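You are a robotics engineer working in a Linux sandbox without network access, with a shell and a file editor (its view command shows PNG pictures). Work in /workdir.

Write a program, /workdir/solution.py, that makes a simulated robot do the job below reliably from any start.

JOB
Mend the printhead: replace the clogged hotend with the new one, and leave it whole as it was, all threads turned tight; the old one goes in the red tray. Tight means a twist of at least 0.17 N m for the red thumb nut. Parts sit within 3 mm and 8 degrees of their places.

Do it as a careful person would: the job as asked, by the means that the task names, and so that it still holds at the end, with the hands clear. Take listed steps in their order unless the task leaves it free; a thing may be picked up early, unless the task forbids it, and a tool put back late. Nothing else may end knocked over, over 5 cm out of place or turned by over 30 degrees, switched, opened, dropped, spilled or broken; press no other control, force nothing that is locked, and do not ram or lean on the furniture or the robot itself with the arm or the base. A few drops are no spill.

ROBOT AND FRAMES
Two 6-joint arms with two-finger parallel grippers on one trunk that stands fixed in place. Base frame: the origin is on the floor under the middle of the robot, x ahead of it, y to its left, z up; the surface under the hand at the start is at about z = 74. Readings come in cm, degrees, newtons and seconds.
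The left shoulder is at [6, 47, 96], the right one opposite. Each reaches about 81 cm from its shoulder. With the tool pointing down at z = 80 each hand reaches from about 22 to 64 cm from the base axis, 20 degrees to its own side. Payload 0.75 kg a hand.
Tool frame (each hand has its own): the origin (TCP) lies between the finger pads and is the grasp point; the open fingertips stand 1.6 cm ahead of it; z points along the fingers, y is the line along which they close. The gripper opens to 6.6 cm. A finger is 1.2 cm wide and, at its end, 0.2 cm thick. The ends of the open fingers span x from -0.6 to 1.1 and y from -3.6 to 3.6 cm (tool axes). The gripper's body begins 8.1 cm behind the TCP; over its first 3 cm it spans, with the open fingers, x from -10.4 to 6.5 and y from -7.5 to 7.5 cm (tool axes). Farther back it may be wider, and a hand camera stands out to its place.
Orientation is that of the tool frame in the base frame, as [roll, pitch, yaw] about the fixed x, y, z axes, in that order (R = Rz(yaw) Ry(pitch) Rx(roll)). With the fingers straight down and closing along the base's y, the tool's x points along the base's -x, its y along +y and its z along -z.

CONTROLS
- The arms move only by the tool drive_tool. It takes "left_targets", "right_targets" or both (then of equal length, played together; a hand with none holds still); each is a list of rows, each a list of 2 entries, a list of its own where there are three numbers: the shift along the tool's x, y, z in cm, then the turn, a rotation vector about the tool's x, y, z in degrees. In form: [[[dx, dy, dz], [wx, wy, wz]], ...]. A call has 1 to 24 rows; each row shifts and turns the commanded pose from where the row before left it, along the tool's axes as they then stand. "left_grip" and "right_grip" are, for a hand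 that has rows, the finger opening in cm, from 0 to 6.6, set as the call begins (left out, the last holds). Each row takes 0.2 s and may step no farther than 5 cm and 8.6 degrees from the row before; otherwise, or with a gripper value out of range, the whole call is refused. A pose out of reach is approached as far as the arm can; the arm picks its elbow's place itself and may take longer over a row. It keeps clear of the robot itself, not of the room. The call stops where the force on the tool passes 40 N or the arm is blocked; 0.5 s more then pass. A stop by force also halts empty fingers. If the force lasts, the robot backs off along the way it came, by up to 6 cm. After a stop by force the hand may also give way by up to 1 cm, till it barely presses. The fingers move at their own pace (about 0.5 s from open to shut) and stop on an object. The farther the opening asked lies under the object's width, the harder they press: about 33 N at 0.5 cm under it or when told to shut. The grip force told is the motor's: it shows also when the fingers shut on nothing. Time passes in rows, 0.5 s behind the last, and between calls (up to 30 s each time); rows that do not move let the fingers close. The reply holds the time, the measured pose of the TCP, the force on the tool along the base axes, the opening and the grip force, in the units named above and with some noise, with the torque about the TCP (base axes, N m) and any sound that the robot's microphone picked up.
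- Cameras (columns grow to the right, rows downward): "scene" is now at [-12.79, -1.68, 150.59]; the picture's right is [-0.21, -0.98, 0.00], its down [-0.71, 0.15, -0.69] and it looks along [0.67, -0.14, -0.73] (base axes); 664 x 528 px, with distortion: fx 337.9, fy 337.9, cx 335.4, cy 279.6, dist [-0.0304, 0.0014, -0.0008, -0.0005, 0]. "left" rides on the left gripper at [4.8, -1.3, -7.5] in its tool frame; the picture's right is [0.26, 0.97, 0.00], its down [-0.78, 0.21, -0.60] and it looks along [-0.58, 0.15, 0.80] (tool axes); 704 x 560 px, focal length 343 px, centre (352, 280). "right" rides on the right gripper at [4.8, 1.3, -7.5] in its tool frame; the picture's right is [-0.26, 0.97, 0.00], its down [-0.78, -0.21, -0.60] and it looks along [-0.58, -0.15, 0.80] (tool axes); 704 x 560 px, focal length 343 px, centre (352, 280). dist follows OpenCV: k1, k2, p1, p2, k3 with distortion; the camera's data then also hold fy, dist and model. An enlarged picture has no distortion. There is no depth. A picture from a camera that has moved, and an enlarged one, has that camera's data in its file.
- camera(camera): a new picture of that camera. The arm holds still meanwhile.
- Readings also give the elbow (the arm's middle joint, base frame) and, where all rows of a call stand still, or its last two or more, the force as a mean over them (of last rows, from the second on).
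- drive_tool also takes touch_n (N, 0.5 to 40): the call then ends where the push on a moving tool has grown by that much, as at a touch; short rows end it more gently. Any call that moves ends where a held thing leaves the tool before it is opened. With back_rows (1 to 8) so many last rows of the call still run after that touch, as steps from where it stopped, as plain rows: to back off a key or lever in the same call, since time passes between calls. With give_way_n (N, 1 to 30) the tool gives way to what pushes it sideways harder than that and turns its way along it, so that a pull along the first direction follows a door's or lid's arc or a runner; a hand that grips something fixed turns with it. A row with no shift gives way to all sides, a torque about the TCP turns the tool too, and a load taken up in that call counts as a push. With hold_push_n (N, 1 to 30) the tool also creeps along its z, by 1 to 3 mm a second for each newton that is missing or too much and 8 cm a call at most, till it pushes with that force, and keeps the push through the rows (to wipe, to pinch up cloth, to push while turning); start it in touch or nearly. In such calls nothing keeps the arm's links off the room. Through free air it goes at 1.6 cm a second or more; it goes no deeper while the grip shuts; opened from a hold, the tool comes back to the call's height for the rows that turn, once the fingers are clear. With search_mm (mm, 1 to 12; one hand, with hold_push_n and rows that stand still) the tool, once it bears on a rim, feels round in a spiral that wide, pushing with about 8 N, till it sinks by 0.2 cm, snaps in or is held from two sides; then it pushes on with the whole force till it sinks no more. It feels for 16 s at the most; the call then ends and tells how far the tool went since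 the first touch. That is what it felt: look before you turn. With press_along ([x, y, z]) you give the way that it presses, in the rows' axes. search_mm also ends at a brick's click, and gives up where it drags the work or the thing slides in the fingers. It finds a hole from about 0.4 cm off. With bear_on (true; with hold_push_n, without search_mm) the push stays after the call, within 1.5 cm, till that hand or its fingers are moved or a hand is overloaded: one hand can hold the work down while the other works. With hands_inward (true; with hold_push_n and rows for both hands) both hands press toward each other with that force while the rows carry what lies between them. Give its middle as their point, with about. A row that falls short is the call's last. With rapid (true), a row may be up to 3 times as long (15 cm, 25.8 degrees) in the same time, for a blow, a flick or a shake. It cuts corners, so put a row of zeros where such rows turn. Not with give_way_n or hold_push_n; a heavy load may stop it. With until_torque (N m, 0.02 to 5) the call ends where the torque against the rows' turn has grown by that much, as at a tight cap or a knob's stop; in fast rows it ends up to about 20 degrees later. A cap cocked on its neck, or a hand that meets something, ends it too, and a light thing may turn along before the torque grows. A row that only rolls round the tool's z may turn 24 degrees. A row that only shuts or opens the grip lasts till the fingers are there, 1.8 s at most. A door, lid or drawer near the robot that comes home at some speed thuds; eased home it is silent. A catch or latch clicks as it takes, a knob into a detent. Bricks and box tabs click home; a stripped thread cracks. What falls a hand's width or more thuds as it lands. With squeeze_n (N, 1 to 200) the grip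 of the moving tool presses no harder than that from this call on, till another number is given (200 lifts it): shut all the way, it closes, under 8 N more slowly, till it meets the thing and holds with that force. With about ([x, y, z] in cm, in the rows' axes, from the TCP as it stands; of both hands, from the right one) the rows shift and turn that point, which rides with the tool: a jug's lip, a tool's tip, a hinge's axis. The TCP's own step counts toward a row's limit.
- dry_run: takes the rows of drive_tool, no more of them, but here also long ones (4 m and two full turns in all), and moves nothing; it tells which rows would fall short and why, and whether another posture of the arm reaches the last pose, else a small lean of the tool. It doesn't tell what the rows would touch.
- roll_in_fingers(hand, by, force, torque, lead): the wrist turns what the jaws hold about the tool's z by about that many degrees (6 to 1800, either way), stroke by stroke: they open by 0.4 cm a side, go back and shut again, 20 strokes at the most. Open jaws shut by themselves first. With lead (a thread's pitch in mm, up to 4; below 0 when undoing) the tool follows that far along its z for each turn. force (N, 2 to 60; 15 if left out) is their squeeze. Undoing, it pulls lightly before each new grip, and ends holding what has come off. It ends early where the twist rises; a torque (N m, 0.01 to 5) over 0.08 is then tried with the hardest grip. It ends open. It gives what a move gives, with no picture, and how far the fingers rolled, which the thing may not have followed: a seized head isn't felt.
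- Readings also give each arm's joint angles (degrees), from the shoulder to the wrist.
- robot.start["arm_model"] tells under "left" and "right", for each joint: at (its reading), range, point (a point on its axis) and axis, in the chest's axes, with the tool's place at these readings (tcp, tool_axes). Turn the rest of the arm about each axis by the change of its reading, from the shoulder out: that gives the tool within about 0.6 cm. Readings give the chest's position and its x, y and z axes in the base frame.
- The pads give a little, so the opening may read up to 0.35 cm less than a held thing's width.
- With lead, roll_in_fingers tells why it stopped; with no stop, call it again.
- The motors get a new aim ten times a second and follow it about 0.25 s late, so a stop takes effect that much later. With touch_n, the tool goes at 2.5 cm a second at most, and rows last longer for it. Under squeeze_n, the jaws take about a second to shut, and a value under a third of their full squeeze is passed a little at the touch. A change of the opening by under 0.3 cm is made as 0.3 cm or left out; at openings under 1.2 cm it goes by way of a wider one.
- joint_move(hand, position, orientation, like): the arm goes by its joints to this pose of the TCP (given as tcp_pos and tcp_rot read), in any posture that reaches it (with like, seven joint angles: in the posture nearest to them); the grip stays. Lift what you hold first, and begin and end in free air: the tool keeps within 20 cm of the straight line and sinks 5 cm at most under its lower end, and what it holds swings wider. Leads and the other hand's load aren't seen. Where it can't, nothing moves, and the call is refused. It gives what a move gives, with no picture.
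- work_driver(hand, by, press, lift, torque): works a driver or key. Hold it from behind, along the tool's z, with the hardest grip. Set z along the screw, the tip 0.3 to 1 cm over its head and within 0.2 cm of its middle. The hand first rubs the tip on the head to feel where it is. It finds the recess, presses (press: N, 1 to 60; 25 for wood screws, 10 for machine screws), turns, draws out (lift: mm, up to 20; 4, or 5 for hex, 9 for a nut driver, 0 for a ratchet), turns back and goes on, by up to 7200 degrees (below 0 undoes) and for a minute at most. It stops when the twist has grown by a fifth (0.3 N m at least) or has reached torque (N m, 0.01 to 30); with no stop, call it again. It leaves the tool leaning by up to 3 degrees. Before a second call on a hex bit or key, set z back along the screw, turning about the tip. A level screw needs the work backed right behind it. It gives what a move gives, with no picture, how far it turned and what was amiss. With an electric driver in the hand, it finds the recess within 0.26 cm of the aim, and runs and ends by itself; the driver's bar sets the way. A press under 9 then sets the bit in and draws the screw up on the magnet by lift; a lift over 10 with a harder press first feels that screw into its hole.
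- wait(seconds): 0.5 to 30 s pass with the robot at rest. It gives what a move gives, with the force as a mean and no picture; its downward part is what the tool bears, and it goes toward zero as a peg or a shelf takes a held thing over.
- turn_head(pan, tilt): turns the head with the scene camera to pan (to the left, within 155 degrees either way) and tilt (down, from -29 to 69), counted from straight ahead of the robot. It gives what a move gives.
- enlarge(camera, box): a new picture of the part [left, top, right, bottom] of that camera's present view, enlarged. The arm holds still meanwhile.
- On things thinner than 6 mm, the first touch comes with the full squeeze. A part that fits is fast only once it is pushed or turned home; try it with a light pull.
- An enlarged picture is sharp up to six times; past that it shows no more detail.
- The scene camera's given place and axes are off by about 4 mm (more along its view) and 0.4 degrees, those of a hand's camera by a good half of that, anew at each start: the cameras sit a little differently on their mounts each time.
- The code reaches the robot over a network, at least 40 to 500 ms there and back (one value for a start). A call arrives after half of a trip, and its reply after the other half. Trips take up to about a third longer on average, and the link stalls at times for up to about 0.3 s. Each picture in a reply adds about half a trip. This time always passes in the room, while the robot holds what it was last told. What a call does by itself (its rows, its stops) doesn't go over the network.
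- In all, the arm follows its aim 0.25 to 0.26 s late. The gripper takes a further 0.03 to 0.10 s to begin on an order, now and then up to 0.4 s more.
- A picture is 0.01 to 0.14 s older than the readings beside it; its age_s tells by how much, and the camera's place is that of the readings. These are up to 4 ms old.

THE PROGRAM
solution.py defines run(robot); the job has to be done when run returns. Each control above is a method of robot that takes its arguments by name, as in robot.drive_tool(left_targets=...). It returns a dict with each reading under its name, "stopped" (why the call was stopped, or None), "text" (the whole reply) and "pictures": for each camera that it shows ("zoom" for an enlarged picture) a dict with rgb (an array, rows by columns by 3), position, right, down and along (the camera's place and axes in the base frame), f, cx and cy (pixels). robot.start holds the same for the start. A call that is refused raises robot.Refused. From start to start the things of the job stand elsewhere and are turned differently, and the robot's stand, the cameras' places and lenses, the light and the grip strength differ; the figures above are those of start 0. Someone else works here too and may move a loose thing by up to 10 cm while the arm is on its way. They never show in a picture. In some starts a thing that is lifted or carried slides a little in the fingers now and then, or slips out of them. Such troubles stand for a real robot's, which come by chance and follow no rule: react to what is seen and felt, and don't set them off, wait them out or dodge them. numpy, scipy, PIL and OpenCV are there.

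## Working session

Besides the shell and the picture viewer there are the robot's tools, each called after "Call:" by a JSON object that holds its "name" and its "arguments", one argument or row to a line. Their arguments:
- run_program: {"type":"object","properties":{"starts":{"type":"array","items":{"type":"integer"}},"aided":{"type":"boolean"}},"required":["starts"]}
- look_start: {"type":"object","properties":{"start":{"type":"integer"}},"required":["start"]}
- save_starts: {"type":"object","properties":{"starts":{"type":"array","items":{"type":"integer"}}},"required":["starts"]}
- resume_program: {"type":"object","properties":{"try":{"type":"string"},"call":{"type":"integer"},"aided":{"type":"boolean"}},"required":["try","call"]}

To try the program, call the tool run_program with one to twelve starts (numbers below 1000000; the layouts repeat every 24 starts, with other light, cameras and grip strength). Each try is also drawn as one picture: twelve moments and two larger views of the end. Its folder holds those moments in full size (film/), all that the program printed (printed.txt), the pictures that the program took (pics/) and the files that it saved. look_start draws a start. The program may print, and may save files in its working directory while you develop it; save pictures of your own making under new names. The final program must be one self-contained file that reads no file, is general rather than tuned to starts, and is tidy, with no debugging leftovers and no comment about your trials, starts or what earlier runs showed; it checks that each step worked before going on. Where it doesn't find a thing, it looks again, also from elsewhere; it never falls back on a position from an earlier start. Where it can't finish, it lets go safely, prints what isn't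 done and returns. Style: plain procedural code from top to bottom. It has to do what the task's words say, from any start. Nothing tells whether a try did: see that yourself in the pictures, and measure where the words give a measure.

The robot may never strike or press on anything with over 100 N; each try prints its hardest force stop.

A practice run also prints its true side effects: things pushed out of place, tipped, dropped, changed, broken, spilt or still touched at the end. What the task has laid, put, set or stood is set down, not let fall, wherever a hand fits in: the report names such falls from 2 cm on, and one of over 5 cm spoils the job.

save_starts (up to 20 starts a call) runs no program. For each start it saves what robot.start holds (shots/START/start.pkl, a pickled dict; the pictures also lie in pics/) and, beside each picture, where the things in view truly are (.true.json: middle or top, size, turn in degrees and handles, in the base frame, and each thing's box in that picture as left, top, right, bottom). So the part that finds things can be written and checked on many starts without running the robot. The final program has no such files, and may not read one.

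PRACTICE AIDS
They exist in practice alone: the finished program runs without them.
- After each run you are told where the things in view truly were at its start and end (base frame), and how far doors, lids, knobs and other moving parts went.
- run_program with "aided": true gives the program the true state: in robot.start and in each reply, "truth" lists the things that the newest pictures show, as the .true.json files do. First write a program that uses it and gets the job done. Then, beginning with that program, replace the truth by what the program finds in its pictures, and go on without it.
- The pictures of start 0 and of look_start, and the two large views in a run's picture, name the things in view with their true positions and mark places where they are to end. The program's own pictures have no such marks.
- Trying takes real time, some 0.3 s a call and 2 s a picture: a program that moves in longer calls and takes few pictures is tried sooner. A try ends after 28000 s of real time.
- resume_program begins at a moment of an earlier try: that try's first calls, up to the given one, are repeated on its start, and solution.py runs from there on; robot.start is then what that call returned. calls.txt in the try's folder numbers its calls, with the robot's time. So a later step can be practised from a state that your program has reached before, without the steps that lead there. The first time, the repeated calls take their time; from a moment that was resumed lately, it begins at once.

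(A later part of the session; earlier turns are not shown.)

```bash
cd /workdir && cat src/f_look.py
```

```text
# ---------------------------------------------------------------- looking

CELL = 0.25
GRID = np.stack(np.meshgrid(np.arange(14, 70, CELL), np.arange(-42, 56, CELL), [TABLE_Z], indexing="ij"), -1)[:, :, 0]


def eye(hand):
    return tool(hand) @ world[hand]["mount"]


def enlarged(camera, whole, points):
    """An enlarged picture round some points, which are given in the camera's frame."""
    size = np.array(whole["rgb"].shape[1::-1], float)
    pixels = np.clip(project(whole, points), 0, size)
    half = size / 2 * np.clip((np.ptp(pixels, axis=0) / size).max(), 1 / 5, 1)
    middle = np.clip((pixels.min(0) + pixels.max(0)) / 2, half, size - half)
    corners = [int(round(v)) for v in np.r_[middle - half, middle + half]]
    return prepare(world["robot"].enlarge(camera=camera, box=corners)["pictures"]["zoom"])


def look(hand, points, margin):
    """A picture by a hand's camera of some points and a margin round them."""
    points = np.concatenate([points + step for step in corners_of(*[(-margin, margin)] * 2, [0])])
    pic = enlarged(hand, world[hand]["lens"], apply(inv(eye(hand)), points))
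    world[hand]["read"] = joints_for(hand, pic["pose"] @ inv(MOUNT[hand]))
    pic.update(hand=hand)
    debug_picture(pic)  # dbg
    return pic


def overview(pan, tilt_down):
    """A picture of the table by the head camera, with the arms out of the way."""
    for hand in SIDE:
        park(hand)
    world["robot"].turn_head(pan=pan, tilt=tilt_down)
    whole = world["robot"].camera(camera="scene")["pictures"]["scene"]
    pic = enlarged("scene", whole, apply(inv(camera_pose(whole)), corners_of((20, 68), (-38, 55), [TABLE_Z])))
    pic.update(hand=None)
    debug_picture(pic)  # dbg
    return pic


def seen_from(pic):
    return eye(pic["hand"]) if pic["hand"] else pic["pose"]


def on_printhead():
    return [name for name in things if things[name]["on"] == "printhead" and name != "printhead"]


def model_of(name):
    """A thing's model; the printhead's includes the parts that sit on it."""
    mounted = on_printhead() if name == "printhead" else []
    return KINDS[name]["model"] + [solid(apply(things[other]["pose"], part["points"]), part["paint"])
                                   for other in mounted for part in KINDS[other]["model"]]


def all_but(pic, name):
    """The models and poses in the camera of all else that a picture may show."""
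    hand = pic["hand"]
    names = standing(name, *(on_printhead() if name == "printhead" else []))
    names += [held_by(hand)] if hand and held_by(hand) not in (None, name) else []
    scene = [(KINDS[other]["model"], inv(seen_from(pic)) @ place_of(other)) for other in names]
    return scene + ([(finger_model(world[hand]["gap"]), inv(world[hand]["mount"]))] if hand else [])


def calibrate_mount(hand):
    """Find where the camera truly sits from the fingertips in its picture."""
    pic = look(hand, apply(tool(hand), corners_of((-1.5, 2), (-4.5, 4.5), (-1, 2.5))), 0)
    T, share, _ = fit(pic, finger_model(world[hand]["gap"]), inv(MOUNT[hand]), [0.25] * 6, reach=0.7)
    log("mount", hand, gap_between(inv(MOUNT[hand]), T), share)  # dbg
    if share > 0.7:
        world[hand]["mount"] = inv(T)
    return share > 0.7


def head_in_camera(hand, guess):
    return inv(forward(hand, world[hand]["read"] + offsets(hand, guess)) @ world[hand]["mount"]) @ head_pose(guess)


def doubt_head():
    """Forget how well the printhead's place was known."""
    world["doubt"][12:] = world["doubt"][:, 12:] = 0
    world["doubt"][12:, 12:] = np.diag(HEAD_DOUBT)


def learn_from_head(hand, T, information):
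    """Kalman update of the joints' offsets and the printhead's place from its pose T in a hand's camera."""
    noise = inv(information + np.eye(6) * 1e-3) + np.diag(np.square([0.005] * 3 + [0.04] * 3))
    drift = np.diag(np.square([0.03, 0.05, 0.05, 0.08, 0.08, 0.08] * 2 + [0.03, 0.03, 0.1]))
    new = guess = world["guess"]
    for n in range(3):
        expected = head_in_camera(hand, new)
        slopes = np.stack([gap_between(expected, head_in_camera(hand, new + step)) * 100 for step in np.eye(15) / 100], 1)
        miss = gap_between(expected, T) + slopes @ (new - guess)
        if n == 0 and miss @ inv(slopes @ (world["doubt"] + drift) @ slopes.T + noise) @ miss > 60:
            log("head jumped", miss)  # dbg
            doubt_head()
        doubt = world["doubt"] + drift
        gain = doubt @ slopes.T @ inv(slopes @ doubt @ slopes.T + noise)
        new = guess + gain @ miss
    world.update(guess=new, doubt=(np.eye(15) - gain @ slopes) @ doubt)


def fit_thing(pic, name, T, reach):
    """Fit a thing from a pose T in the camera.

    The printhead is finally fitted without its loose parts.  A nut's lobes are not modelled and its tilt
    shows poorly, so it keeps its tilt unless that has clearly changed.
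    """
    kind, others = KINDS[name], all_but(pic, name)
    if kind is HEAD:
        T = fit(pic, model_of(name), T, [2, 2, 2, 6, 6, 6], others, reach)[0]
        mounted = [(KINDS[other]["model"], T @ things[other]["pose"]) for other in on_printhead()]
        return fit(pic, HEAD["model"], T, [2, 2, 2, 6, 6, 6], others + mounted, 0.15)
    if kind is NUT:
        free = fit(pic, NUT["model"], T, [0.5, 0.5, 0.5, 5, 5, 1], others, reach, within=NUT["within"])
        if norm(gap_between(T, free[0])[3:]) > 6:
            return free
        return fit(pic, NUT["model"], moved_to(T, free[0][:3, 3]), [0.5] * 3 + [0.05] * 3, others, 0.1, within=NUT["within"])
    return fit(pic, kind["model"], T, [0.5, 0.5, 0.5, 6, 12, 6], others, reach, kind is HOTEND, kind["within"])


def with_depth_of(T, known, within):
    """A shiny part's distance is measured poorly: keep the known one if the part has not moved across the view."""
    sight = T[:3, 3] / norm(T[:3, 3])
    slid = sight * (known[:3, 3] @ sight)
    return moved_to(T, slid) if norm(slid - known[:3, 3]) < within and norm(slid - T[:3, 3]) < 0.6 else T


def measure(pic, name, reach=0.5):
    """Refine a thing's place from a picture of a hand's camera; tells whether it was there."""
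    expected = inv(seen_from(pic)) @ place_of(name)
    starts = [(expected, reach * factor) for factor in (0.3, 1, 3)]
    if KINDS[name] is HOTEND:
        starts += [(expected @ turn(y=roll), reach) for roll in (-17, 17, -34, 34)]
    T, share, information = expected, 0.0, None
    for start in starts:
        if share < 0.8:
            T, share, information = max((T, share, information), fit_thing(pic, name, *start), key=lambda f: f[1])
    if KINDS[name] is HOTEND and things[name]["on"] == "printhead":
        T = with_depth_of(T, inv(seen_from(pic)) @ head_pose() @ HOMES[name], 0.15)
    elif KINDS[name] is HOTEND and things[name]["on"] in SIDE:
        T = with_depth_of(T, expected, 0.05)
    debug_measure(pic, name, expected, T, share)  # dbg
    if share < 0.5:
        return False
    if name == "printhead":
        learn_from_head(pic["hand"], T, information)
    else:
        note(name, seen_from(pic) @ T, things[name]["on"])
    return True


def resting(name, R, x, y, height=TABLE_Z):
    """The pose of a thing that lies at x, y on a level surface, turned by R."""
    return shift(x, y, height - apply(R, points_of(KINDS[name]["model"]))[:, 2].min()) @ R


def pixel_grid(low, high, counts):
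    return np.stack(np.meshgrid(*map(np.linspace, low, high, counts)), -1)


def unexplained(pic, scene):
    """A picture's paints without those of the known things."""
    size = np.array(pic["rgb"].shape[1::-1])
    pixels = pixel_grid((0, 0), size - 1, size // 4)
    depth, paint, _ = (v.reshape(pixels.shape[:2]) for v in cast(scene, rays(pic, pixels.reshape(-1, 2))))
    known = np.dstack([paint == k for k in range(len(HUES))]).astype(np.uint8)
    slack = int(0.8 * pic["f"] / (seen_from(pic)[2, 3] - TABLE_Z) / 4) + 1
    return pic["paint"] * (1 - cv2.resize(cv2.dilate(known, np.ones((3, 3)), iterations=slack), size.tolist()))


def patches_of(pic, paint, size):
    """The places on the table with most of a paint within a thing's size."""
    points = GRID + [0, 0, 1.8]
    seen = apply(inv(seen_from(pic)), points)
    pixels = project(pic, seen)
    flat = sample(paint, pixels) * in_picture(pic, pixels) * (seen[..., 2] > 1)
    dense = cv2.GaussianBlur(flat, (0, 0), size / 2 / CELL)
    window = 2 * int(size / CELL) + 1
    peaks = (dense == cv2.dilate(dense, np.ones((window, window)))) & (dense > 0.08)
    return points[peaks][np.argsort(-dense[peaks])][:6]


def match_paints(pic, paints, model, T, colour, size, others):
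    """Slide a model (pose T on the table) onto the paints round it; returns how well they overlap and the pose."""
    camera = seen_from(pic)
    middle = apply(inv(camera), T[:3, 3])
    half = 1.4 * size * pic["f"] / middle[2]
    pixels = pixel_grid(project(pic, middle) - half, project(pic, middle) + half, (36, 36))
    seen = (sample(paints, pixels) * in_picture(pic, pixels)[..., None]).reshape(-1, len(HUES))
    ways, inside = rays(pic, pixels.reshape(-1, 2)), in_picture(pic, pixels).ravel()
    for n in range(2):
        _, paint, owner = cast([(model, inv(camera) @ T)] + others, ways)
        drawn = (paint[:, None] == np.arange(len(HUES))) & ((owner == 0) & inside)[:, None]
        if min(drawn[:, colour].sum(), seen[:, colour].sum()) < 5:
            return 0.0, T
        if n == 0:
            there, here = (camera[:3, :3] @ np.average(ways, 0, w[:, colour]) for w in (seen, drawn))
            T = shift(*(there / there[2] - here / here[2]) * (TABLE_Z + 1.8 - camera[2, 3])) @ T
    return np.minimum(drawn, seen).sum() / np.maximum(drawn, seen).sum(), T


def search(pic, name, near=None):
    """Look for a thing all over the table in a picture, lying any way up; tells whether it was found."""
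    kind, model, others, camera = KINDS[name], model_of(name), all_but(pic, name), seen_from(pic)
    colour, paints = PAINTS.index(kind["paint"]), unexplained(pic, others)
    fingers = others[-1:] if pic["hand"] else []
    spots = [spot for spot in patches_of(pic, paints[..., colour], kind["size"]) if near is None or norm(spot[:2] - near) < 25]
    guesses = []
    for rest in kind["rests"]:
        tried = [match_paints(pic, paints, model, resting(name, turn(z=yaw) @ rest, *spot[:2]), colour, kind["size"], fingers)
                 for spot in spots for yaw in range(0, 360, 20)]
        guesses += sorted(tried, key=lambda guess: -guess[0])[:4]
    best, place = 0.0, None
    for _, T in guesses:
        T, share, _ = fit(pic, model, inv(camera) @ T, [1, 1, 0.4, 3, 3, 12], others, 0.8, kind is HOTEND, kind["within"])
        overlap = match_paints(pic, paints, model, camera @ T, colour, kind["size"], fingers)[0]
        log("  guess", name, (camera @ T)[:3, 3], heading((camera @ T)[:3, 0]), tilt(camera @ T), overlap, share)  # dbg
        if overlap > 0.45 and share > 0.45 and overlap * share > best:
            best, place = overlap * share, camera @ T
    if place is None:
        return False
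    if name == "printhead":
        world["guess"][12:] = *place[:2, 3], heading(place[:3, 0])
        doubt_head()
        things[name]["lost"] = False
    else:
        note(name, place, "table")
    things[name]["rough"] = not pic["hand"]
    return True


def view_from(hand, point, swing, distance=21):
    """Aim a hand's camera at a point, from its shoulder's side but swung round by some angle."""
    use(hand)
    R = turn(z=heading(point - SHOULDER[hand]) + swing) @ STRAIGHT_DOWN @ turn(y=10)
    travel(hand, leaned_in(hand, moved_to(R, point - apply(R @ MOUNT[hand], [0, 0, distance])), point))


def find(name):
    """Look for a thing whose place is not known: by the head camera, then from above by the hands' cameras."""
    last = place_of(name)[:2, 3] if norm(place_of(name)[:2, 3]) else None
    if search(overview(5, 52), name, last):
        return
    spots = [(x, y) for x in (34, 48) for y in (30, 10, -15)]
    for x, y in spots if last is None else [last] + sorted(spots, key=lambda spot: norm(spot - last))[:3]:
        hand, point = "left" if y > 0 else "right", np.array([x, y, TABLE_Z + 2])
        for swing in (0, 80, -80):
            view_from(hand, point, swing, 27)
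            if search(look(hand, point[None], 14), name):
                return
    if not search(overview(-10, 58), name):
        raise GiveUp(f"the {name} is nowhere to be seen")


def see(hand, *names):
    """Measure some things in one picture, searching round about for any that is not where it was."""
    bodies = [body_of(name)[8 if name == "printhead" else 0:] for name in names]
    pic = look(hand, np.concatenate(bodies), 4 if things[names[0]]["rough"] else 0.9)
    for name in names:
        if not things[name]["rough"] and measure(pic, name):
            continue
        if things[name]["on"] == hand:
            raise Mishap(f"the {name} is not seen in the fingers")
        last = place_of(name)[:3, 3]
        lose(name)
        if not search(pic, name, last[:2]):
            pic = look(hand, last[None], 14)
            search(pic, name, last[:2])
        if things[name]["lost"] or not measure(pic, name) or norm(place_of(name)[:3, 3] - last) > 3:
            raise Mishap(f"the {name} is not where it was")


def nearest_hand(point):
    return min(SIDE, key=lambda hand: norm(point[:2] - SHOULDER[hand][:2]))


def make_sure_of(name):
    """Find a thing if it is lost, and look at it from close by if only the head camera has seen it."""
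    if things[name]["lost"]:
        find(name)
    if things[name]["rough"]:
        point = place_of(name)[:3, 3]
        view_from(nearest_hand(point), point, 0, 19 if KINDS[name]["size"] < 5 else 26)
        see(nearest_hand(point), name)


def calibrate(hand):
    """Learn an arm's errors from three views of the printhead."""
    for swing in (0, 55, -55):
        view_from(hand, apply(head_pose(), [0, 0, 4]), swing)
        pic = look(hand, body_of("printhead"), 2)
        if not measure(pic, "printhead", 1.5):
            lose("printhead")
            raise Mishap("the printhead is not where it was")
        things["printhead"]["rough"] = False


def map_table(pic):
    """Mark where something unknown stands on the table, and where the table ends."""
    seen = apply(inv(pic["pose"]), GRID)
    shade = np.log(sample(pic["smooth"], project(pic, seen)) ** 2 + 0.03)
    edges = np.abs(cv2.GaussianBlur(shade, (0, 0), 0.8) - cv2.GaussianBlur(shade, (0, 0), 1.6)).max(2) > 0.016
    known = cast(all_but(pic, None), (seen / seen[..., 2:]).reshape(-1, 3))[2].reshape(edges.shape) >= 0
    edges &= cv2.dilate(known.astype(np.uint8), np.ones((3, 3)), iterations=int(1.5 / CELL)) == 0
    _, labels, stats, _ = cv2.connectedComponentsWithStats(cv2.dilate(edges.astype(np.uint8), np.ones((3, 3))))
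    clutter = edges & (stats[:, 2:4].max(1) * CELL > 4)[labels]
    across = cv2.dilate(edges.astype(np.uint8), np.ones((7, 3)))[:, np.abs(GRID[0, :, 1]) < 30].mean(1)
    clutter[:np.flatnonzero((across > 0.6) & (GRID[:, 0, 0] < head_pose()[0, 3])).max(initial=3) - 3] = True
    world["clutter"] = clutter | ~in_picture(pic, project(pic, seen))


def cells_of(points):
    return np.round((points[..., :2] - GRID[0, 0, :2]) / CELL).astype(np.int32)


def room(*but):
    """For each cell of the table, how far it lies from the nearest thing or edge."""
    taken = world["clutter"].astype(np.uint8)
    for name in standing(*but):
        cv2.fillConvexPoly(taken, cv2.convexHull(cells_of(body_of(name))[:, ::-1].copy()), 1)
    return cv2.distanceTransform(1 - taken, cv2.DIST_L2, 5) * CELL
```

```bash
cd /workdir && cat src/g_carry.py src/h_nuts.py src/z_debug.py
```

```text
# ---------------------------------------------------------------- choosing holds and places

SQUEEZE = 22
GRIPPER_CORNERS = gripper_points(3.2)[ConvexHull(gripper_points(3.2)).vertices]


def opening_for(name):
    return KINDS[name]["width"] + 1.0


def strain(hand, poses, most_lean=58, slack=0):
    """How awkward each of some tool poses is; infinite where the arm cannot work so."""
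    _, shoulder, elbow, roll, pitch, spin = (joints_for(hand, poses) - offsets(hand)).T
    lean = 180 - tilt(poses)
    lowest = (poses[:, 2, :3] @ GRIPPER_CORNERS.T).min(1) + poses[:, 2, 3]
    fine = ((shoulder < 66 + slack) & (elbow > 42 - 2 * slack) & (abs(roll) < 100) & (abs(pitch - 68) < 52 + slack)
            & (abs(spin) < 168 + 2 * slack) & (lean < most_lean + 3 * slack) & (lowest > TABLE_Z + 0.1 - 0.2 * slack))
    return np.where(fine, (lean / 12) ** 2 + np.maximum(52 - elbow, 0) / 10 + (spin / 150) ** 2, np.inf)


def hits(T, name, *but):
    """Whether the gripper, opened for a part, would meet anything at pose T."""
    points = apply(T, gripper_points(opening_for(name)))
    for other in standing(*but):
        local = apply(inv(place_of(other)), points)
        if any(((local @ part["planes"][:, :3].T + part["planes"][:, 3]).max(1) < 0.2).any()
               for part in KINDS[other]["model"]):
            return True
    return False


def table_places(name, rests=(np.eye(4),)):
    """Poses at which a part can be laid on the table, and what speaks against each."""
    free, spots = room(name)[::8, ::8], GRID[::8, ::8, :2]
    need = max(KINDS[name]["size"] + 1.6, 4.3)
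    reach = np.min([np.linalg.norm(spots - shoulder[:2], axis=2) for shoulder in SHOULDER.values()], axis=0)
    costs = np.linalg.norm(spots - place_of(name)[:2, 3], axis=2) / 10 + np.maximum(need + 1 - free, 0) * 1.5
    usable = (free > need - 1) & (reach < 61) & (reach > 28)
    if not usable.any():
        raise GiveUp(f"there is no room for the {name}")
    best = np.argsort(costs[usable])[:80]
    lying = [resting(name, turn(z=yaw) @ rest, 0, 0) for rest in rests for yaw in range(0, 360, 30)]
    return (np.array([shift(*spot) @ T for spot in spots[usable][best] for T in lying]),
            np.repeat(costs[usable][best], len(lying)))


def tray_places(name):
    """Poses at which the old hotend lies well inside the tray."""
    tray = place_of("tray")
    level = shift(*tray[:2, 3]) @ turn(z=heading(tray[:3, 0]))
    poses = [resting(name, turn(z=yaw) @ turn(y=roll), x, y, TABLE_Z + 0.4)
             for x in (-2.5, 0, 2.5) for y in (-1.2, 0, 1.2) for yaw in range(0, 360, 15) for roll in (0, 90, 180, 270)]
    poses = np.array([T for T in poses if (np.abs(apply(T, points_of(HOTEND["model"]))[:, :2]) < [5.2, 3.7]).all()])
    return level @ poses, np.linalg.norm(poses[:, :2, 3], axis=1) / 5


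def home_places(name):
    """Poses at which a part is in its place on the printhead."""
    turns = ([turn(z=yaw) for yaw in range(0, 360, 30)] if name in NUTS
             else [turn()] if name == "cover" else [turn(), turn(y=180)])
    return head_pose() @ HOMES[name] @ np.array(turns), np.zeros(len(turns))


def best_hold(name, goals, costs, most_lean=58):
    """The hand and hold that suit a part both where it lies and at one of its goals, or None."""
    here, choices, options = place_of(name), KINDS[name]["holds"], []
    lowered = shift(z=TABLE_Z - body_of(name)[:, 2].min()) if things[name]["on"] == "table" else np.eye(4)
    for hand in SIDE:
        first = np.maximum(strain(hand, here @ choices), strain(hand, lowered @ here @ choices))
        for k in np.flatnonzero(np.isfinite(first)):
            total = first[k] + costs + strain(hand, goals @ choices[k], most_lean)
            options.append((total.min(), hand, k, total.argmin()))
    for cost, hand, k, j in sorted(options):
        if cost < np.inf and not hits(here @ choices[k], name) and not hits(goals[j] @ choices[k], name, name):
            log("hold", name, hand, k, cost, "lean", 180 - tilt(here @ choices[k]), 180 - tilt(goals[j] @ choices[k]), goals[j][:3, 3])  # dbg
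            return hand, choices[k]
    return None


def onward_costs(name, stops, goals, costs, most_lean):
    """What it costs to take a part from each of some stops to one of its goals."""
    best = np.full(len(stops), np.inf)
    for hand in SIDE:
        for hold in KINDS[name]["holds"]:
            upright = tilt(goals @ hold) > 180 - most_lean
            last = (costs[upright] + strain(hand, goals[upright] @ hold)).min() if upright.any() else np.inf
            if last < np.inf:
                best = np.minimum(best, last + strain(hand, stops @ hold))
    return best


def best_goal(hand, name, goals, costs):
    """The goal that suits the way in which a hand holds a part."""
    tools = goals @ inv(things[name]["pose"])
    total = costs + strain(hand, tools, slack=3)
    for j in np.argsort(total)[:min(np.isfinite(total).sum(), 100)]:
        if not hits(tools[j], name):
            return goals[j]
    raise Mishap(f"the {name} cannot be put in place as it is held")


# ---------------------------------------------------------------- carrying

def with_printhead(name):
    return ("printhead", name) if things[name]["on"] == "printhead" else (name,)


def rise(hand, by, speed=1.0):
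    move(hand, leaned_in(hand, shift(z=by) @ tool(hand)), speed=speed)


def close_on(hand, name):
    grip(hand, 0, squeeze_n=SQUEEZE)
    if abs(world[hand]["gap"] - KINDS[name]["width"]) > 0.45:
        raise Mishap(f"the fingers missed the {name}")


def hover(hand, name, hold):
    """Look at a part from over a hold; tells whether it lies as was thought."""
    use(hand)
    planned = place_of(name)
    travel(hand, shift(z=6) @ planned @ hold)
    see(hand, *with_printhead(name))
    step = gap_between(planned, place_of(name))
    return norm(step[:3]) < 1 and norm(step[3:]) < 7


def reach_for(hand, name, hold):
    """Bring the open fingers from over a part down round it."""
    move(hand, shift(z=3) @ place_of(name) @ hold, grip=opening_for(name))
    see(hand, *with_printhead(name))
    settle(hand, shift(z=2.2) @ place_of(name) @ hold, within=0.2)
    settle(hand, place_of(name) @ hold, within=0.08, speed=0.7)


def pick_up(hand, name, hold):
    reach_for(hand, name, hold)
    close_on(hand, name)
    note(name, place_of(name), hand)
    start = tool(hand)
    for height in (1.0, 3.2):
        move(hand, shift(z=height) @ start, speed=0.5)
    see(hand, name)


def let_go(hand, name, on):
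    """Ease off the push, open the fingers and draw them up."""
    send(hand, [world[hand]["read"] - world[hand]["bias"]])
    note(name, place_of(name), on)
    grip(hand, opening_for(name))
    rise(hand, 3.5)


def set_down(hand, name, goals, costs):
    """Lay a held part on the table or in the tray."""
    goal = best_goal(hand, name, goals, costs)
    travel(hand, shift(z=3.2) @ goal @ inv(things[name]["pose"]))
    see(hand, name)
    target = goal @ inv(things[name]["pose"])
    settle(hand, shift(z=1.4) @ target, within=0.25)
    move(hand, shift(z=-0.45) @ target, speed=0.4, free=False)
    log("set down at", (tool(hand) - target)[:3, 3])  # dbg
    if tool(hand)[2, 3] > target[2, 3] + 1.2:
        cv2.circle(world["clutter"].view(np.uint8), cells_of(goal[:3, 3])[::-1].tolist(), int(5 / CELL), 1, -1)
        raise Mishap(f"something lies under the {name}")
    let_go(hand, name, "table")
    see(hand, name)


def plan(name, places, most_lean):
    """The hand and hold for a part, and where to lay it down on the way if no hold suits both ends."""
    goals, costs = places(name)
    choice = best_hold(name, goals, costs, most_lean)
    if choice:
        return *choice, None
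    stops, prices = table_places(name, KINDS[name]["rests"])
    for hop in range(3):
        goals, costs = stops, prices + onward_costs(name, stops, goals, costs, 58 if hop else most_lean)
        choice = best_hold(name, goals, costs)
        if choice:
            return *choice, (goals, costs)
    raise GiveUp(f"no hand can take the {name} to its place")


def fetch(name, places, most_lean=58):
    """Pick a part up with a hold that suits one of its places; returns the hand."""
    make_sure_of(name)
    for _ in range(9):
        hand, hold, stop = plan(name, places, most_lean)
        if hover(hand, name, hold):
            pick_up(hand, name, hold)
            if stop is None:
                return hand
            set_down(hand, name, *stop)
    raise Mishap(f"the {name} could not be taken the right way")


def miss_of(name):
    """The step from a part's place on the printhead to where it is, without turns that make no difference."""
    step = min((gap_between(goal, place_of(name)) for goal in home_places(name)[0]), key=lambda step: norm(step[3:]))
    off = apply(inv(head_pose() @ HOMES[name]), place_of(name)[:3, 3])
    return np.r_[off, step[3:5], 0 if name in NUTS else step[5]]


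def line_up(hand, name, target_for, height):
    """Hold a part at some height over its place, and correct by sight till it is right above it."""
    for _ in range(3):
        settle(hand, shift(z=height) @ target_for(), speed=1.0)
        see(hand, "printhead", name)
        if off_by(hand, shift(z=height) @ target_for()) < 0.1:
            break


def mount(name):
    """Put the new hotend or the cover in its place."""
    hand = fetch(name, home_places)
    goal = inv(head_pose()) @ best_goal(hand, name, *home_places(name))

    def target():
        return head_pose() @ goal @ inv(things[name]["pose"])

    travel(hand, shift(z=5.5) @ target())
    see(hand, "printhead", name)
    checkpoint("over " + name)  # dbg
    for _ in range(4):
        line_up(hand, name, target, 2.0)
        move(hand, shift(z=0.8) @ target(), speed=0.3, free=False)
        move(hand, shift(z=-0.4) @ target(), speed=0.3, free=False)
        see(hand, "printhead", name)
        if norm(miss_of(name)[:3]) < 0.3:
            break
        rise(hand, 1.5, speed=0.5)
    else:
        raise Mishap(f"the {name} does not go into its place")
    let_go(hand, name, "printhead")
    see(hand, "printhead", name)
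    if norm(miss_of(name)[:3]) > 0.24 or norm(miss_of(name)[3:]) > 6:
        raise Mishap(f"the {name} does not sit right")


def lay_aside(name):
    set_down(fetch(name, table_places), name, *table_places(name))


def scrap(name):
    hand = fetch(name, tray_places)
    travel(hand, shift(z=6) @ best_goal(hand, name, *tray_places(name)) @ inv(things[name]["pose"]))
    see(hand, "tray", name)
    set_down(hand, name, *tray_places(name))


# ---------------------------------------------------------------- the nuts

STROKE = 163
NUT_HOLD = shift(z=1.82) @ STRAIGHT_DOWN


def height_of(name):
    """How far a nut stands above its seat."""
    return miss_of(name)[2]


def on_stud(hand, name, height, spin):
    """The tool's pose for a nut that stands at some height on its stud."""
    return with_spin(hand, head_pose() @ HOMES[name] @ shift(z=height) @ NUT_HOLD, spin)


def regrip(hand, name, spin):
    """Let go of a nut, roll the wrist back and grip it anew; returns its height."""
    if things[name]["on"] == hand:
        note(name, place_of(name), "printhead")
        grip(hand, opening_for(name) - 0.3)
    spin_to(hand, spin)
    see(hand, "printhead", name)
    height = height_of(name)
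    if norm(miss_of(name)[:2]) > 0.3 or norm(miss_of(name)[3:]) > 8:
        raise Mishap(f"the {name} is not on its stud")
    settle(hand, on_stud(hand, name, height, spin), within=0.09, speed=0.7)
    close_on(hand, name)
    note(name, place_of(name), hand)
    return height


def start_nut(name):
    hand = fetch(name, home_places, most_lean=3)
    first = STROKE * SIDE[hand]

    def target():
        foot = apply(things[name]["pose"], [0, 0, -1.15]) - apply(inv(NUT_HOLD), [0, 0, -1.15])
        return on_stud(hand, name, THREAD_LENGTH, first) @ shift(*-foot)

    spin_to(hand, first)
    travel(hand, shift(z=2.5) @ target())
    see(hand, "printhead", name)
    log("in hand", gap_between(inv(NUT_HOLD), things[name]["pose"])[:3], 180 - tilt(things[name]["pose"]))  # dbg
    line_up(hand, name, target, 0.6)
    checkpoint("over " + name)  # dbg
    move(hand, shift(z=-0.45) @ target(), speed=0.3, free=False)
    see(hand, "printhead", name)
    spin_to(hand, -first)
    see(hand, "printhead", name)
    checkpoint("started " + name)  # dbg
    return hand



import pickle, base64, zlib, time, traceback
np.set_printoptions(precision=2, suppress=True, linewidth=220)
COUNT = [0]
LOG = []
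def log(*a):
    if not LOG: LOG.append(open("log.txt", "a"))
    r = world.get("robot")
    print("%4d %6.1f" % (getattr(r, "n", 0), getattr(r, "last", {}).get("time_s", 0)), *[("%.2f" % v if isinstance(v, (float, np.floating)) else v) for v in a], file=LOG[0], flush=True)
def plain_world():
    w = {k: v for k, v in world.items() if k != "robot"}
    for h in SIDE:
        w[h] = dict(w[h], lens={k: (v.shape if k == "rgb" else v) for k, v in w[h]["lens"].items() if k in ("rgb", "f", "cx", "cy")})
    return w
def set_world(w, t):
    world.update(w); things.clear(); things.update(t)
    for h in SIDE:
        if isinstance(world[h]["lens"]["rgb"], tuple): world[h]["lens"]["rgb"] = np.zeros(world[h]["lens"]["rgb"], np.uint8)
def debug_picture(pic):
    COUNT[0] += 1
    keep = {k: v for k, v in pic.items() if k not in ("smooth", "paint", "pose", "dist", "rgb")}
    keep["png"] = cv2.imencode(".jpg", pic["rgb"], [cv2.IMWRITE_JPEG_QUALITY, 97, cv2.IMWRITE_JPEG_SAMPLING_FACTOR, cv2.IMWRITE_JPEG_SAMPLING_FACTOR_444])[1]
    w = plain_world(); w.pop("clutter", None)
    pickle.dump({"pic": keep, "world": w, "things": things, "truth": world["robot"].last.get("truth")}, open("p%03d.pkl" % COUNT[0], "wb"))
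    log("[p%03d]" % COUNT[0])
def debug_reply(hand, r, n, options):
    extra = ' | '.join(l for l in r['text'].split('\n') if l and not l.startswith(('left_', 'right_', 'chest', 'head pan', 'time_s', 'left joints', 'right joints')))
    log(" ", hand[0], n, options or "", "pos", tool(hand)[:3, 3], "spin %.0f" % world[hand]["read"][5], "F", r[hand + "_contact_force"], "Tz", r[hand + "_torque"][2], "gap", r[hand + "_finger_gap"], r["stopped"] or "", extra[:300])
def debug_move(hand, target, miss):
    log("     off", gap_between(target, tool(hand)), "adrift" if world[hand]["adrift"] else "")
def debug_measure(pic, name, expected, T, share):
    P = seen_from(pic) @ T
    log("   measure", name, things[name]["on"], share, "innov", gap_between(expected, T), ("home", gap_between(head_pose() @ HOMES[name], P).round(2).tolist()) if name in HOMES and norm(gap_between(head_pose() @ HOMES[name], P)[:3]) < 6 else P[:3, 3])
class Counted:
    def __init__(self, robot, n=0):
        self.robot, self.n, self.start, self.Refused, self.last = robot, n, robot.start, robot.Refused, robot.start
    def __getattr__(self, name):
        def call(**k):
            self.n += 1
            r = getattr(self.robot, name)(**k)
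            self.last = dict(self.last, **r)
            return r
        return call
def checkpoint(name):
    pickle.dump((world["robot"].n, COUNT[0], plain_world(), things), open("ck_%s.pkl" % name.replace(" ", "_"), "wb"))
    log("== checkpoint", name, "cpu %.0f" % time.process_time())
def restore(robot):
    n, COUNT[0], w, t = pickle.loads(zlib.decompress(base64.b64decode(SAVED)))
    set_world(dict(w, robot=Counted(robot, n)), t)
```

```bash
cd /workdir && cat tools/build.sh tools/ed.py tools/vis.py tools/ov.py tools/show.py; for f in e10 e11 e12 e13 e14; do echo "--- $f"; cat exp/$f.py; done; ls runs
```

```text
#!/bin/bash
# build.sh EXPFILE|- [RUN CHECKPOINT]
cd /workdir; E=$1; [ "$E" = - ] && E=/dev/null; cat src/[a-z]_*.py $E > solution.py
if [ -n "$2" ]; then python3 -c "
import base64,zlib,pickle,glob
f=glob.glob('runs/$2*/ck_$3.pkl')[0]; b=open(f,'rb').read(); print(f,'call',pickle.loads(b)[0])
open('solution.py','a').write('\nSAVED=%r\n'%base64.b64encode(zlib.compress(b)))"; fi
python3 -m py_compile solution.py; python3 -m pyflakes solution.py 2>/dev/null | head
def sub(f,a,b,cnt=1):
    f='/workdir/src/'+f; s=open(f).read(); assert a in s,(f,a); open(f,'w').write(s.replace(a,b,cnt))
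def between(f,a,b,new):
    f='/workdir/src/'+f; s=open(f).read(); i=s.index(a); j=s.index(b,i); open(f,'w').write(s[:i]+new+s[j:])
import sys,pickle,numpy as np,cv2,glob
for f in sorted(glob.glob('/workdir/src/[a-z]_*.py')): exec(compile(open(f).read(),f,'exec'))
def log(*a): print(*[("%.2f" % v if isinstance(v, (float, np.floating)) else v) for v in a])
def load(n,setw=True):
    d=pickle.load(open(n if n.endswith('.pkl') else glob.glob('/workdir/runs/'+n+'.pkl')[0],'rb'))
    p=dict(d['pic'])
    if 'png' in p: p['rgb']=cv2.imdecode(p.pop('png'),1)
    if 'hand' not in p: p['hand']=d['hand'] if d['hand'] in SIDE else None
    if setw:
        w=d['world']
        for h in SIDE: w[h].setdefault('lens',dict(rgb=(560,704,3),f=342.9,cx=352,cy=280))
        set_world(w,d.get('things',{}))
    return d,prepare(p)
def draw(pic,items,out=None,sc=1,gamma=0.8,creases=False):
    im=((pic['rgb'][:,:,::-1]/255.)**gamma*255).astype(np.uint8).copy()
    if sc!=1: im=cv2.resize(im,None,fx=sc,fy=sc,interpolation=cv2.INTER_CUBIC)
    for model,T,others in items:
        P,n,i,o=outline(pic,model,T,others,4,creases or model is HOTEND['model'])
        if not len(P): continue
        u=project(pic,apply(T,P)); off,cl=find_edges(pic,u,n,i,o,4)
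        for a,b,c in zip(u,off,cl):
            cv2.circle(im,tuple(np.round((a+0.5)*sc*16-8).astype(int)),14,(0,255,0) if abs(b)<1.5 and c>0.12 else (255,255,0) if c>0.12 else (255,0,255),-1,cv2.LINE_AA,4)
    if out: cv2.imwrite(out,im)
    return im
def draw_things(pic,names=None,**k):
    names=names or [n for n in things if not things[n]['lost']]
    it=[]
    for n in names:
        T=inv(seen_from(pic))@place_of(n); o=all_but(pic,n)
        if n=='printhead': o=o+[(KINDS[m]['model'],T@things[m]['pose']) for m in on_printhead()]
        it.append((KINDS[n]['model'],T,o))
    return draw(pic,it,**k)
def wire(pic,model,T,im=None,col=(0,255,0)):
    if im is None: im=((pic['rgb'][:,:,::-1]/255.)**0.7*255).astype(np.uint8).copy()
    eye=np.r_[inv(T)[:3,3],1]
    for p in model:
        e=p['edges']; fr=np.c_[e[:,6:10]@eye>0,e[:,10:14]@eye>0]; e=e[fr.any(1) if len(e)<=18 else fr[:,0]!=fr[:,1]]
        for x in e:
            X=apply(T,x[:6].reshape(2,3))
            if (X[:,2]>0.5).all():
                u=project(pic,X); cv2.line(im,tuple((u[0]*16).astype(int)),tuple((u[1]*16).astype(int)),col,1,cv2.LINE_AA,4)
    return im
def grid(ims,cols,out='/workdir/view/a.png',sc=1):
    h=max(i.shape[0] for i in ims);w=max(i.shape[1] for i in ims)
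    W=np.zeros((h*((len(ims)+cols-1)//cols),w*cols,3),np.uint8)
    for k,i in enumerate(ims): W[h*(k//cols):h*(k//cols)+i.shape[0],w*(k%cols):w*(k%cols)+i.shape[1]]=i
    if sc!=1: W=cv2.resize(W,None,fx=sc,fy=sc,interpolation=cv2.INTER_AREA)
    cv2.imwrite(out,W)
def truth_of(s):
    import json
    t=json.load(open('/workdir/shots/%d/pics/000_scene.true.json'%(s%24)))
    return t['things'] if isinstance(t,dict) else t
def fresh():
    things.clear()
    for name in KINDS: things[name]={"on":"printhead","pose":HOMES.get(name,np.eye(4)),"lost":False}
    for name in ("tray","new hotend"): things[name]["on"]="table"
    for name in ("printhead","tray","new hotend"): things[name].update(pose=np.eye(4),lost=True)
def load_ck(run,name):
    n,c,w,t=pickle.load(open(glob.glob('/workdir/runs/%s*/ck_%s.pkl'%(run,name))[0],'rb')); set_world(w,t)
exec(open('/workdir/tools/vis.py').read())
# ov.py cols scale run/pNNN... : pictures with the believed things measured and drawn
ims=[]
for n in sys.argv[3:]:
    d,pic=load(n)
    if pic['hand']:
        for name in things:
            if not things[name]['lost'] and in_picture(pic,project(pic,apply(inv(seen_from(pic)),place_of(name)[:3,3]+[0,0,1]))) and (name=='printhead' or norm(place_of(name)[:3,3]-tool(pic['hand'])[:3,3])<12): measure(pic,name)
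    im=draw_things(pic,gamma=0.7); cv2.putText(im,n[-4:],(3,24),0,0.9,(0,255,255),2); ims.append(im)
grid(ims,int(sys.argv[1]),sc=float(sys.argv[2]))
exec(open('/workdir/tools/vis.py').read())
import sys
ims=[]
for n in sys.argv[3:]:
    d,pic=load(n); im=((pic['rgb'][:,:,::-1]/255.)**0.75*255).astype(np.uint8).copy(); cv2.putText(im,n[-4:],(3,24),0,0.9,(0,255,255),2); ims.append(im)
grid(ims,int(sys.argv[1]),sc=float(sys.argv[2]))
--- e10
def run(robot):
    begin(Counted(robot))
    print({h: [(j['range']) for j in robot.start['arm_model'][h]['joints']] if 'joints' in robot.start['arm_model'][h] else robot.start['arm_model'][h] for h in SIDE})
    for h in SIDE: move(h, shift(28, 42 * SIDE[h], 102) @ STRAIGHT_DOWN, speed=4.5)
    robot.turn_head(pan=5, tilt=52)
    pic = world['robot'].camera(camera='scene')['pictures']['scene']
    debug_picture('scene', prepare(pic))
    u = project(pic, apply(inv(camera_pose(pic)), [(x, y, 74) for x in (20, 68) for y in (-38, 55)]))
    print(u)
    pic = world['robot'].enlarge(camera='scene', box=[int(v) for v in np.r_[u.min(0), u.max(0)]])['pictures']['zoom']
    print(pic['rgb'].shape, pic['f'])
    debug_picture('scene', prepare(pic))
--- e11

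def run(robot):
    n, COUNT[0], w = pickle.loads(zlib.decompress(base64.b64decode(SAVED)))
    set_world(dict(w, robot=Counted(robot, n)), {})
    for h in SIDE: world[h]["adrift"] = False
    for name in KINDS: things[name] = {"on": "table", "pose": np.eye(4), "lost": False}
    things["printhead"]["on"] = "printhead"
    things["tray"]["lost"] = things["new hotend"]["lost"] = True
    for name, x, y, yaw in (("cover", 47, 15, -70), (NUTS[0], 31, 17.1, 0), (NUTS[1], 37.1, 16.1, 0), ("old hotend", 31, -7.3, -70)):
        note(name, resting(name, turn(z=yaw), x, y), "table")
    try:
        pic = overview(5, 52)
        for name in ("tray", "new hotend"): log(name, search(pic, name), place_of(name)[:3, 3])
        map_table(pic)
        calibrate_mount("right"); calibrate("right")
        checkpoint("cal")
        scrap("old hotend")
        checkpoint("scrapped")
        mount("new hotend")
        checkpoint("hotend_in")
        mount("cover")
        checkpoint("cover_on")
    except Exception:
        log(traceback.format_exc()); print(traceback.format_exc())
--- e12

def run(robot):
    restore(robot)

    try:
        mount("new hotend")
        checkpoint("hotend_in")
        mount("cover")
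        checkpoint("cover_on")
        start_nut(NUTS[0])
    except Exception:
        log(traceback.format_exc()); print(traceback.format_exc())
--- e13

def run(robot):
    restore(robot)
    try:
        note("new hotend", head_pose() @ HOMES["new hotend"], "printhead")
        world["robot"].n = 307; COUNT[0] = 80
        r = take_readings(world["robot"].wait(seconds=0.5))
        world["left"]["aim"] = world["left"]["read"] - world["left"]["bias"]; world["left"]["adrift"] = True
        checkpoint("hotend_in")
        mount("cover")
        checkpoint("cover_on")
        start_nut(NUTS[0])
    except Exception:
        log(traceback.format_exc()); print(traceback.format_exc())
--- e14

def tr(n): return [(t['centre'], t['yaw']) for t in world['robot'].last.get('truth', []) if t['name'] == n and 'centre' in t]
def run(robot):
    restore(robot); hand, name = 'left', NUTS[0]
    try:
        first = STROKE * SIDE[hand]
        for i in range(8):
            h = regrip(hand, name, first)
            log("height", h, tr('red thumb nut'))
            checkpoint("stroke%d" % i)
            if h > 0.15:
                spin_to(hand, -first, until_torque=0.2)
                continue
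            for a in np.arange(first - 12, -first, -12):
                spin_to(hand, a)
                r = world['robot'].last
                log("   turn", a, r['left_torque'], tr('red thumb nut'), tr('printhead'))
                if abs(r['left_torque'][2]) > 0.33: checkpoint("tight"); see(hand, "printhead", name); return
    except Exception:
        log(traceback.format_exc()); print(traceback.format_exc())
003_start6
004_start1
005_start1
006_start1
007_start1
008_start1
008_start2
009_start1
010_start1
011_start1
012_start1
013_start0
013_start11
013_start12
013_start13
013_start15
013_start2
013_start20
013_start22
013_start23
013_start5
013_start8
013_start9
014_start1
015_start1
016_start1
017_start1
018_start1
```

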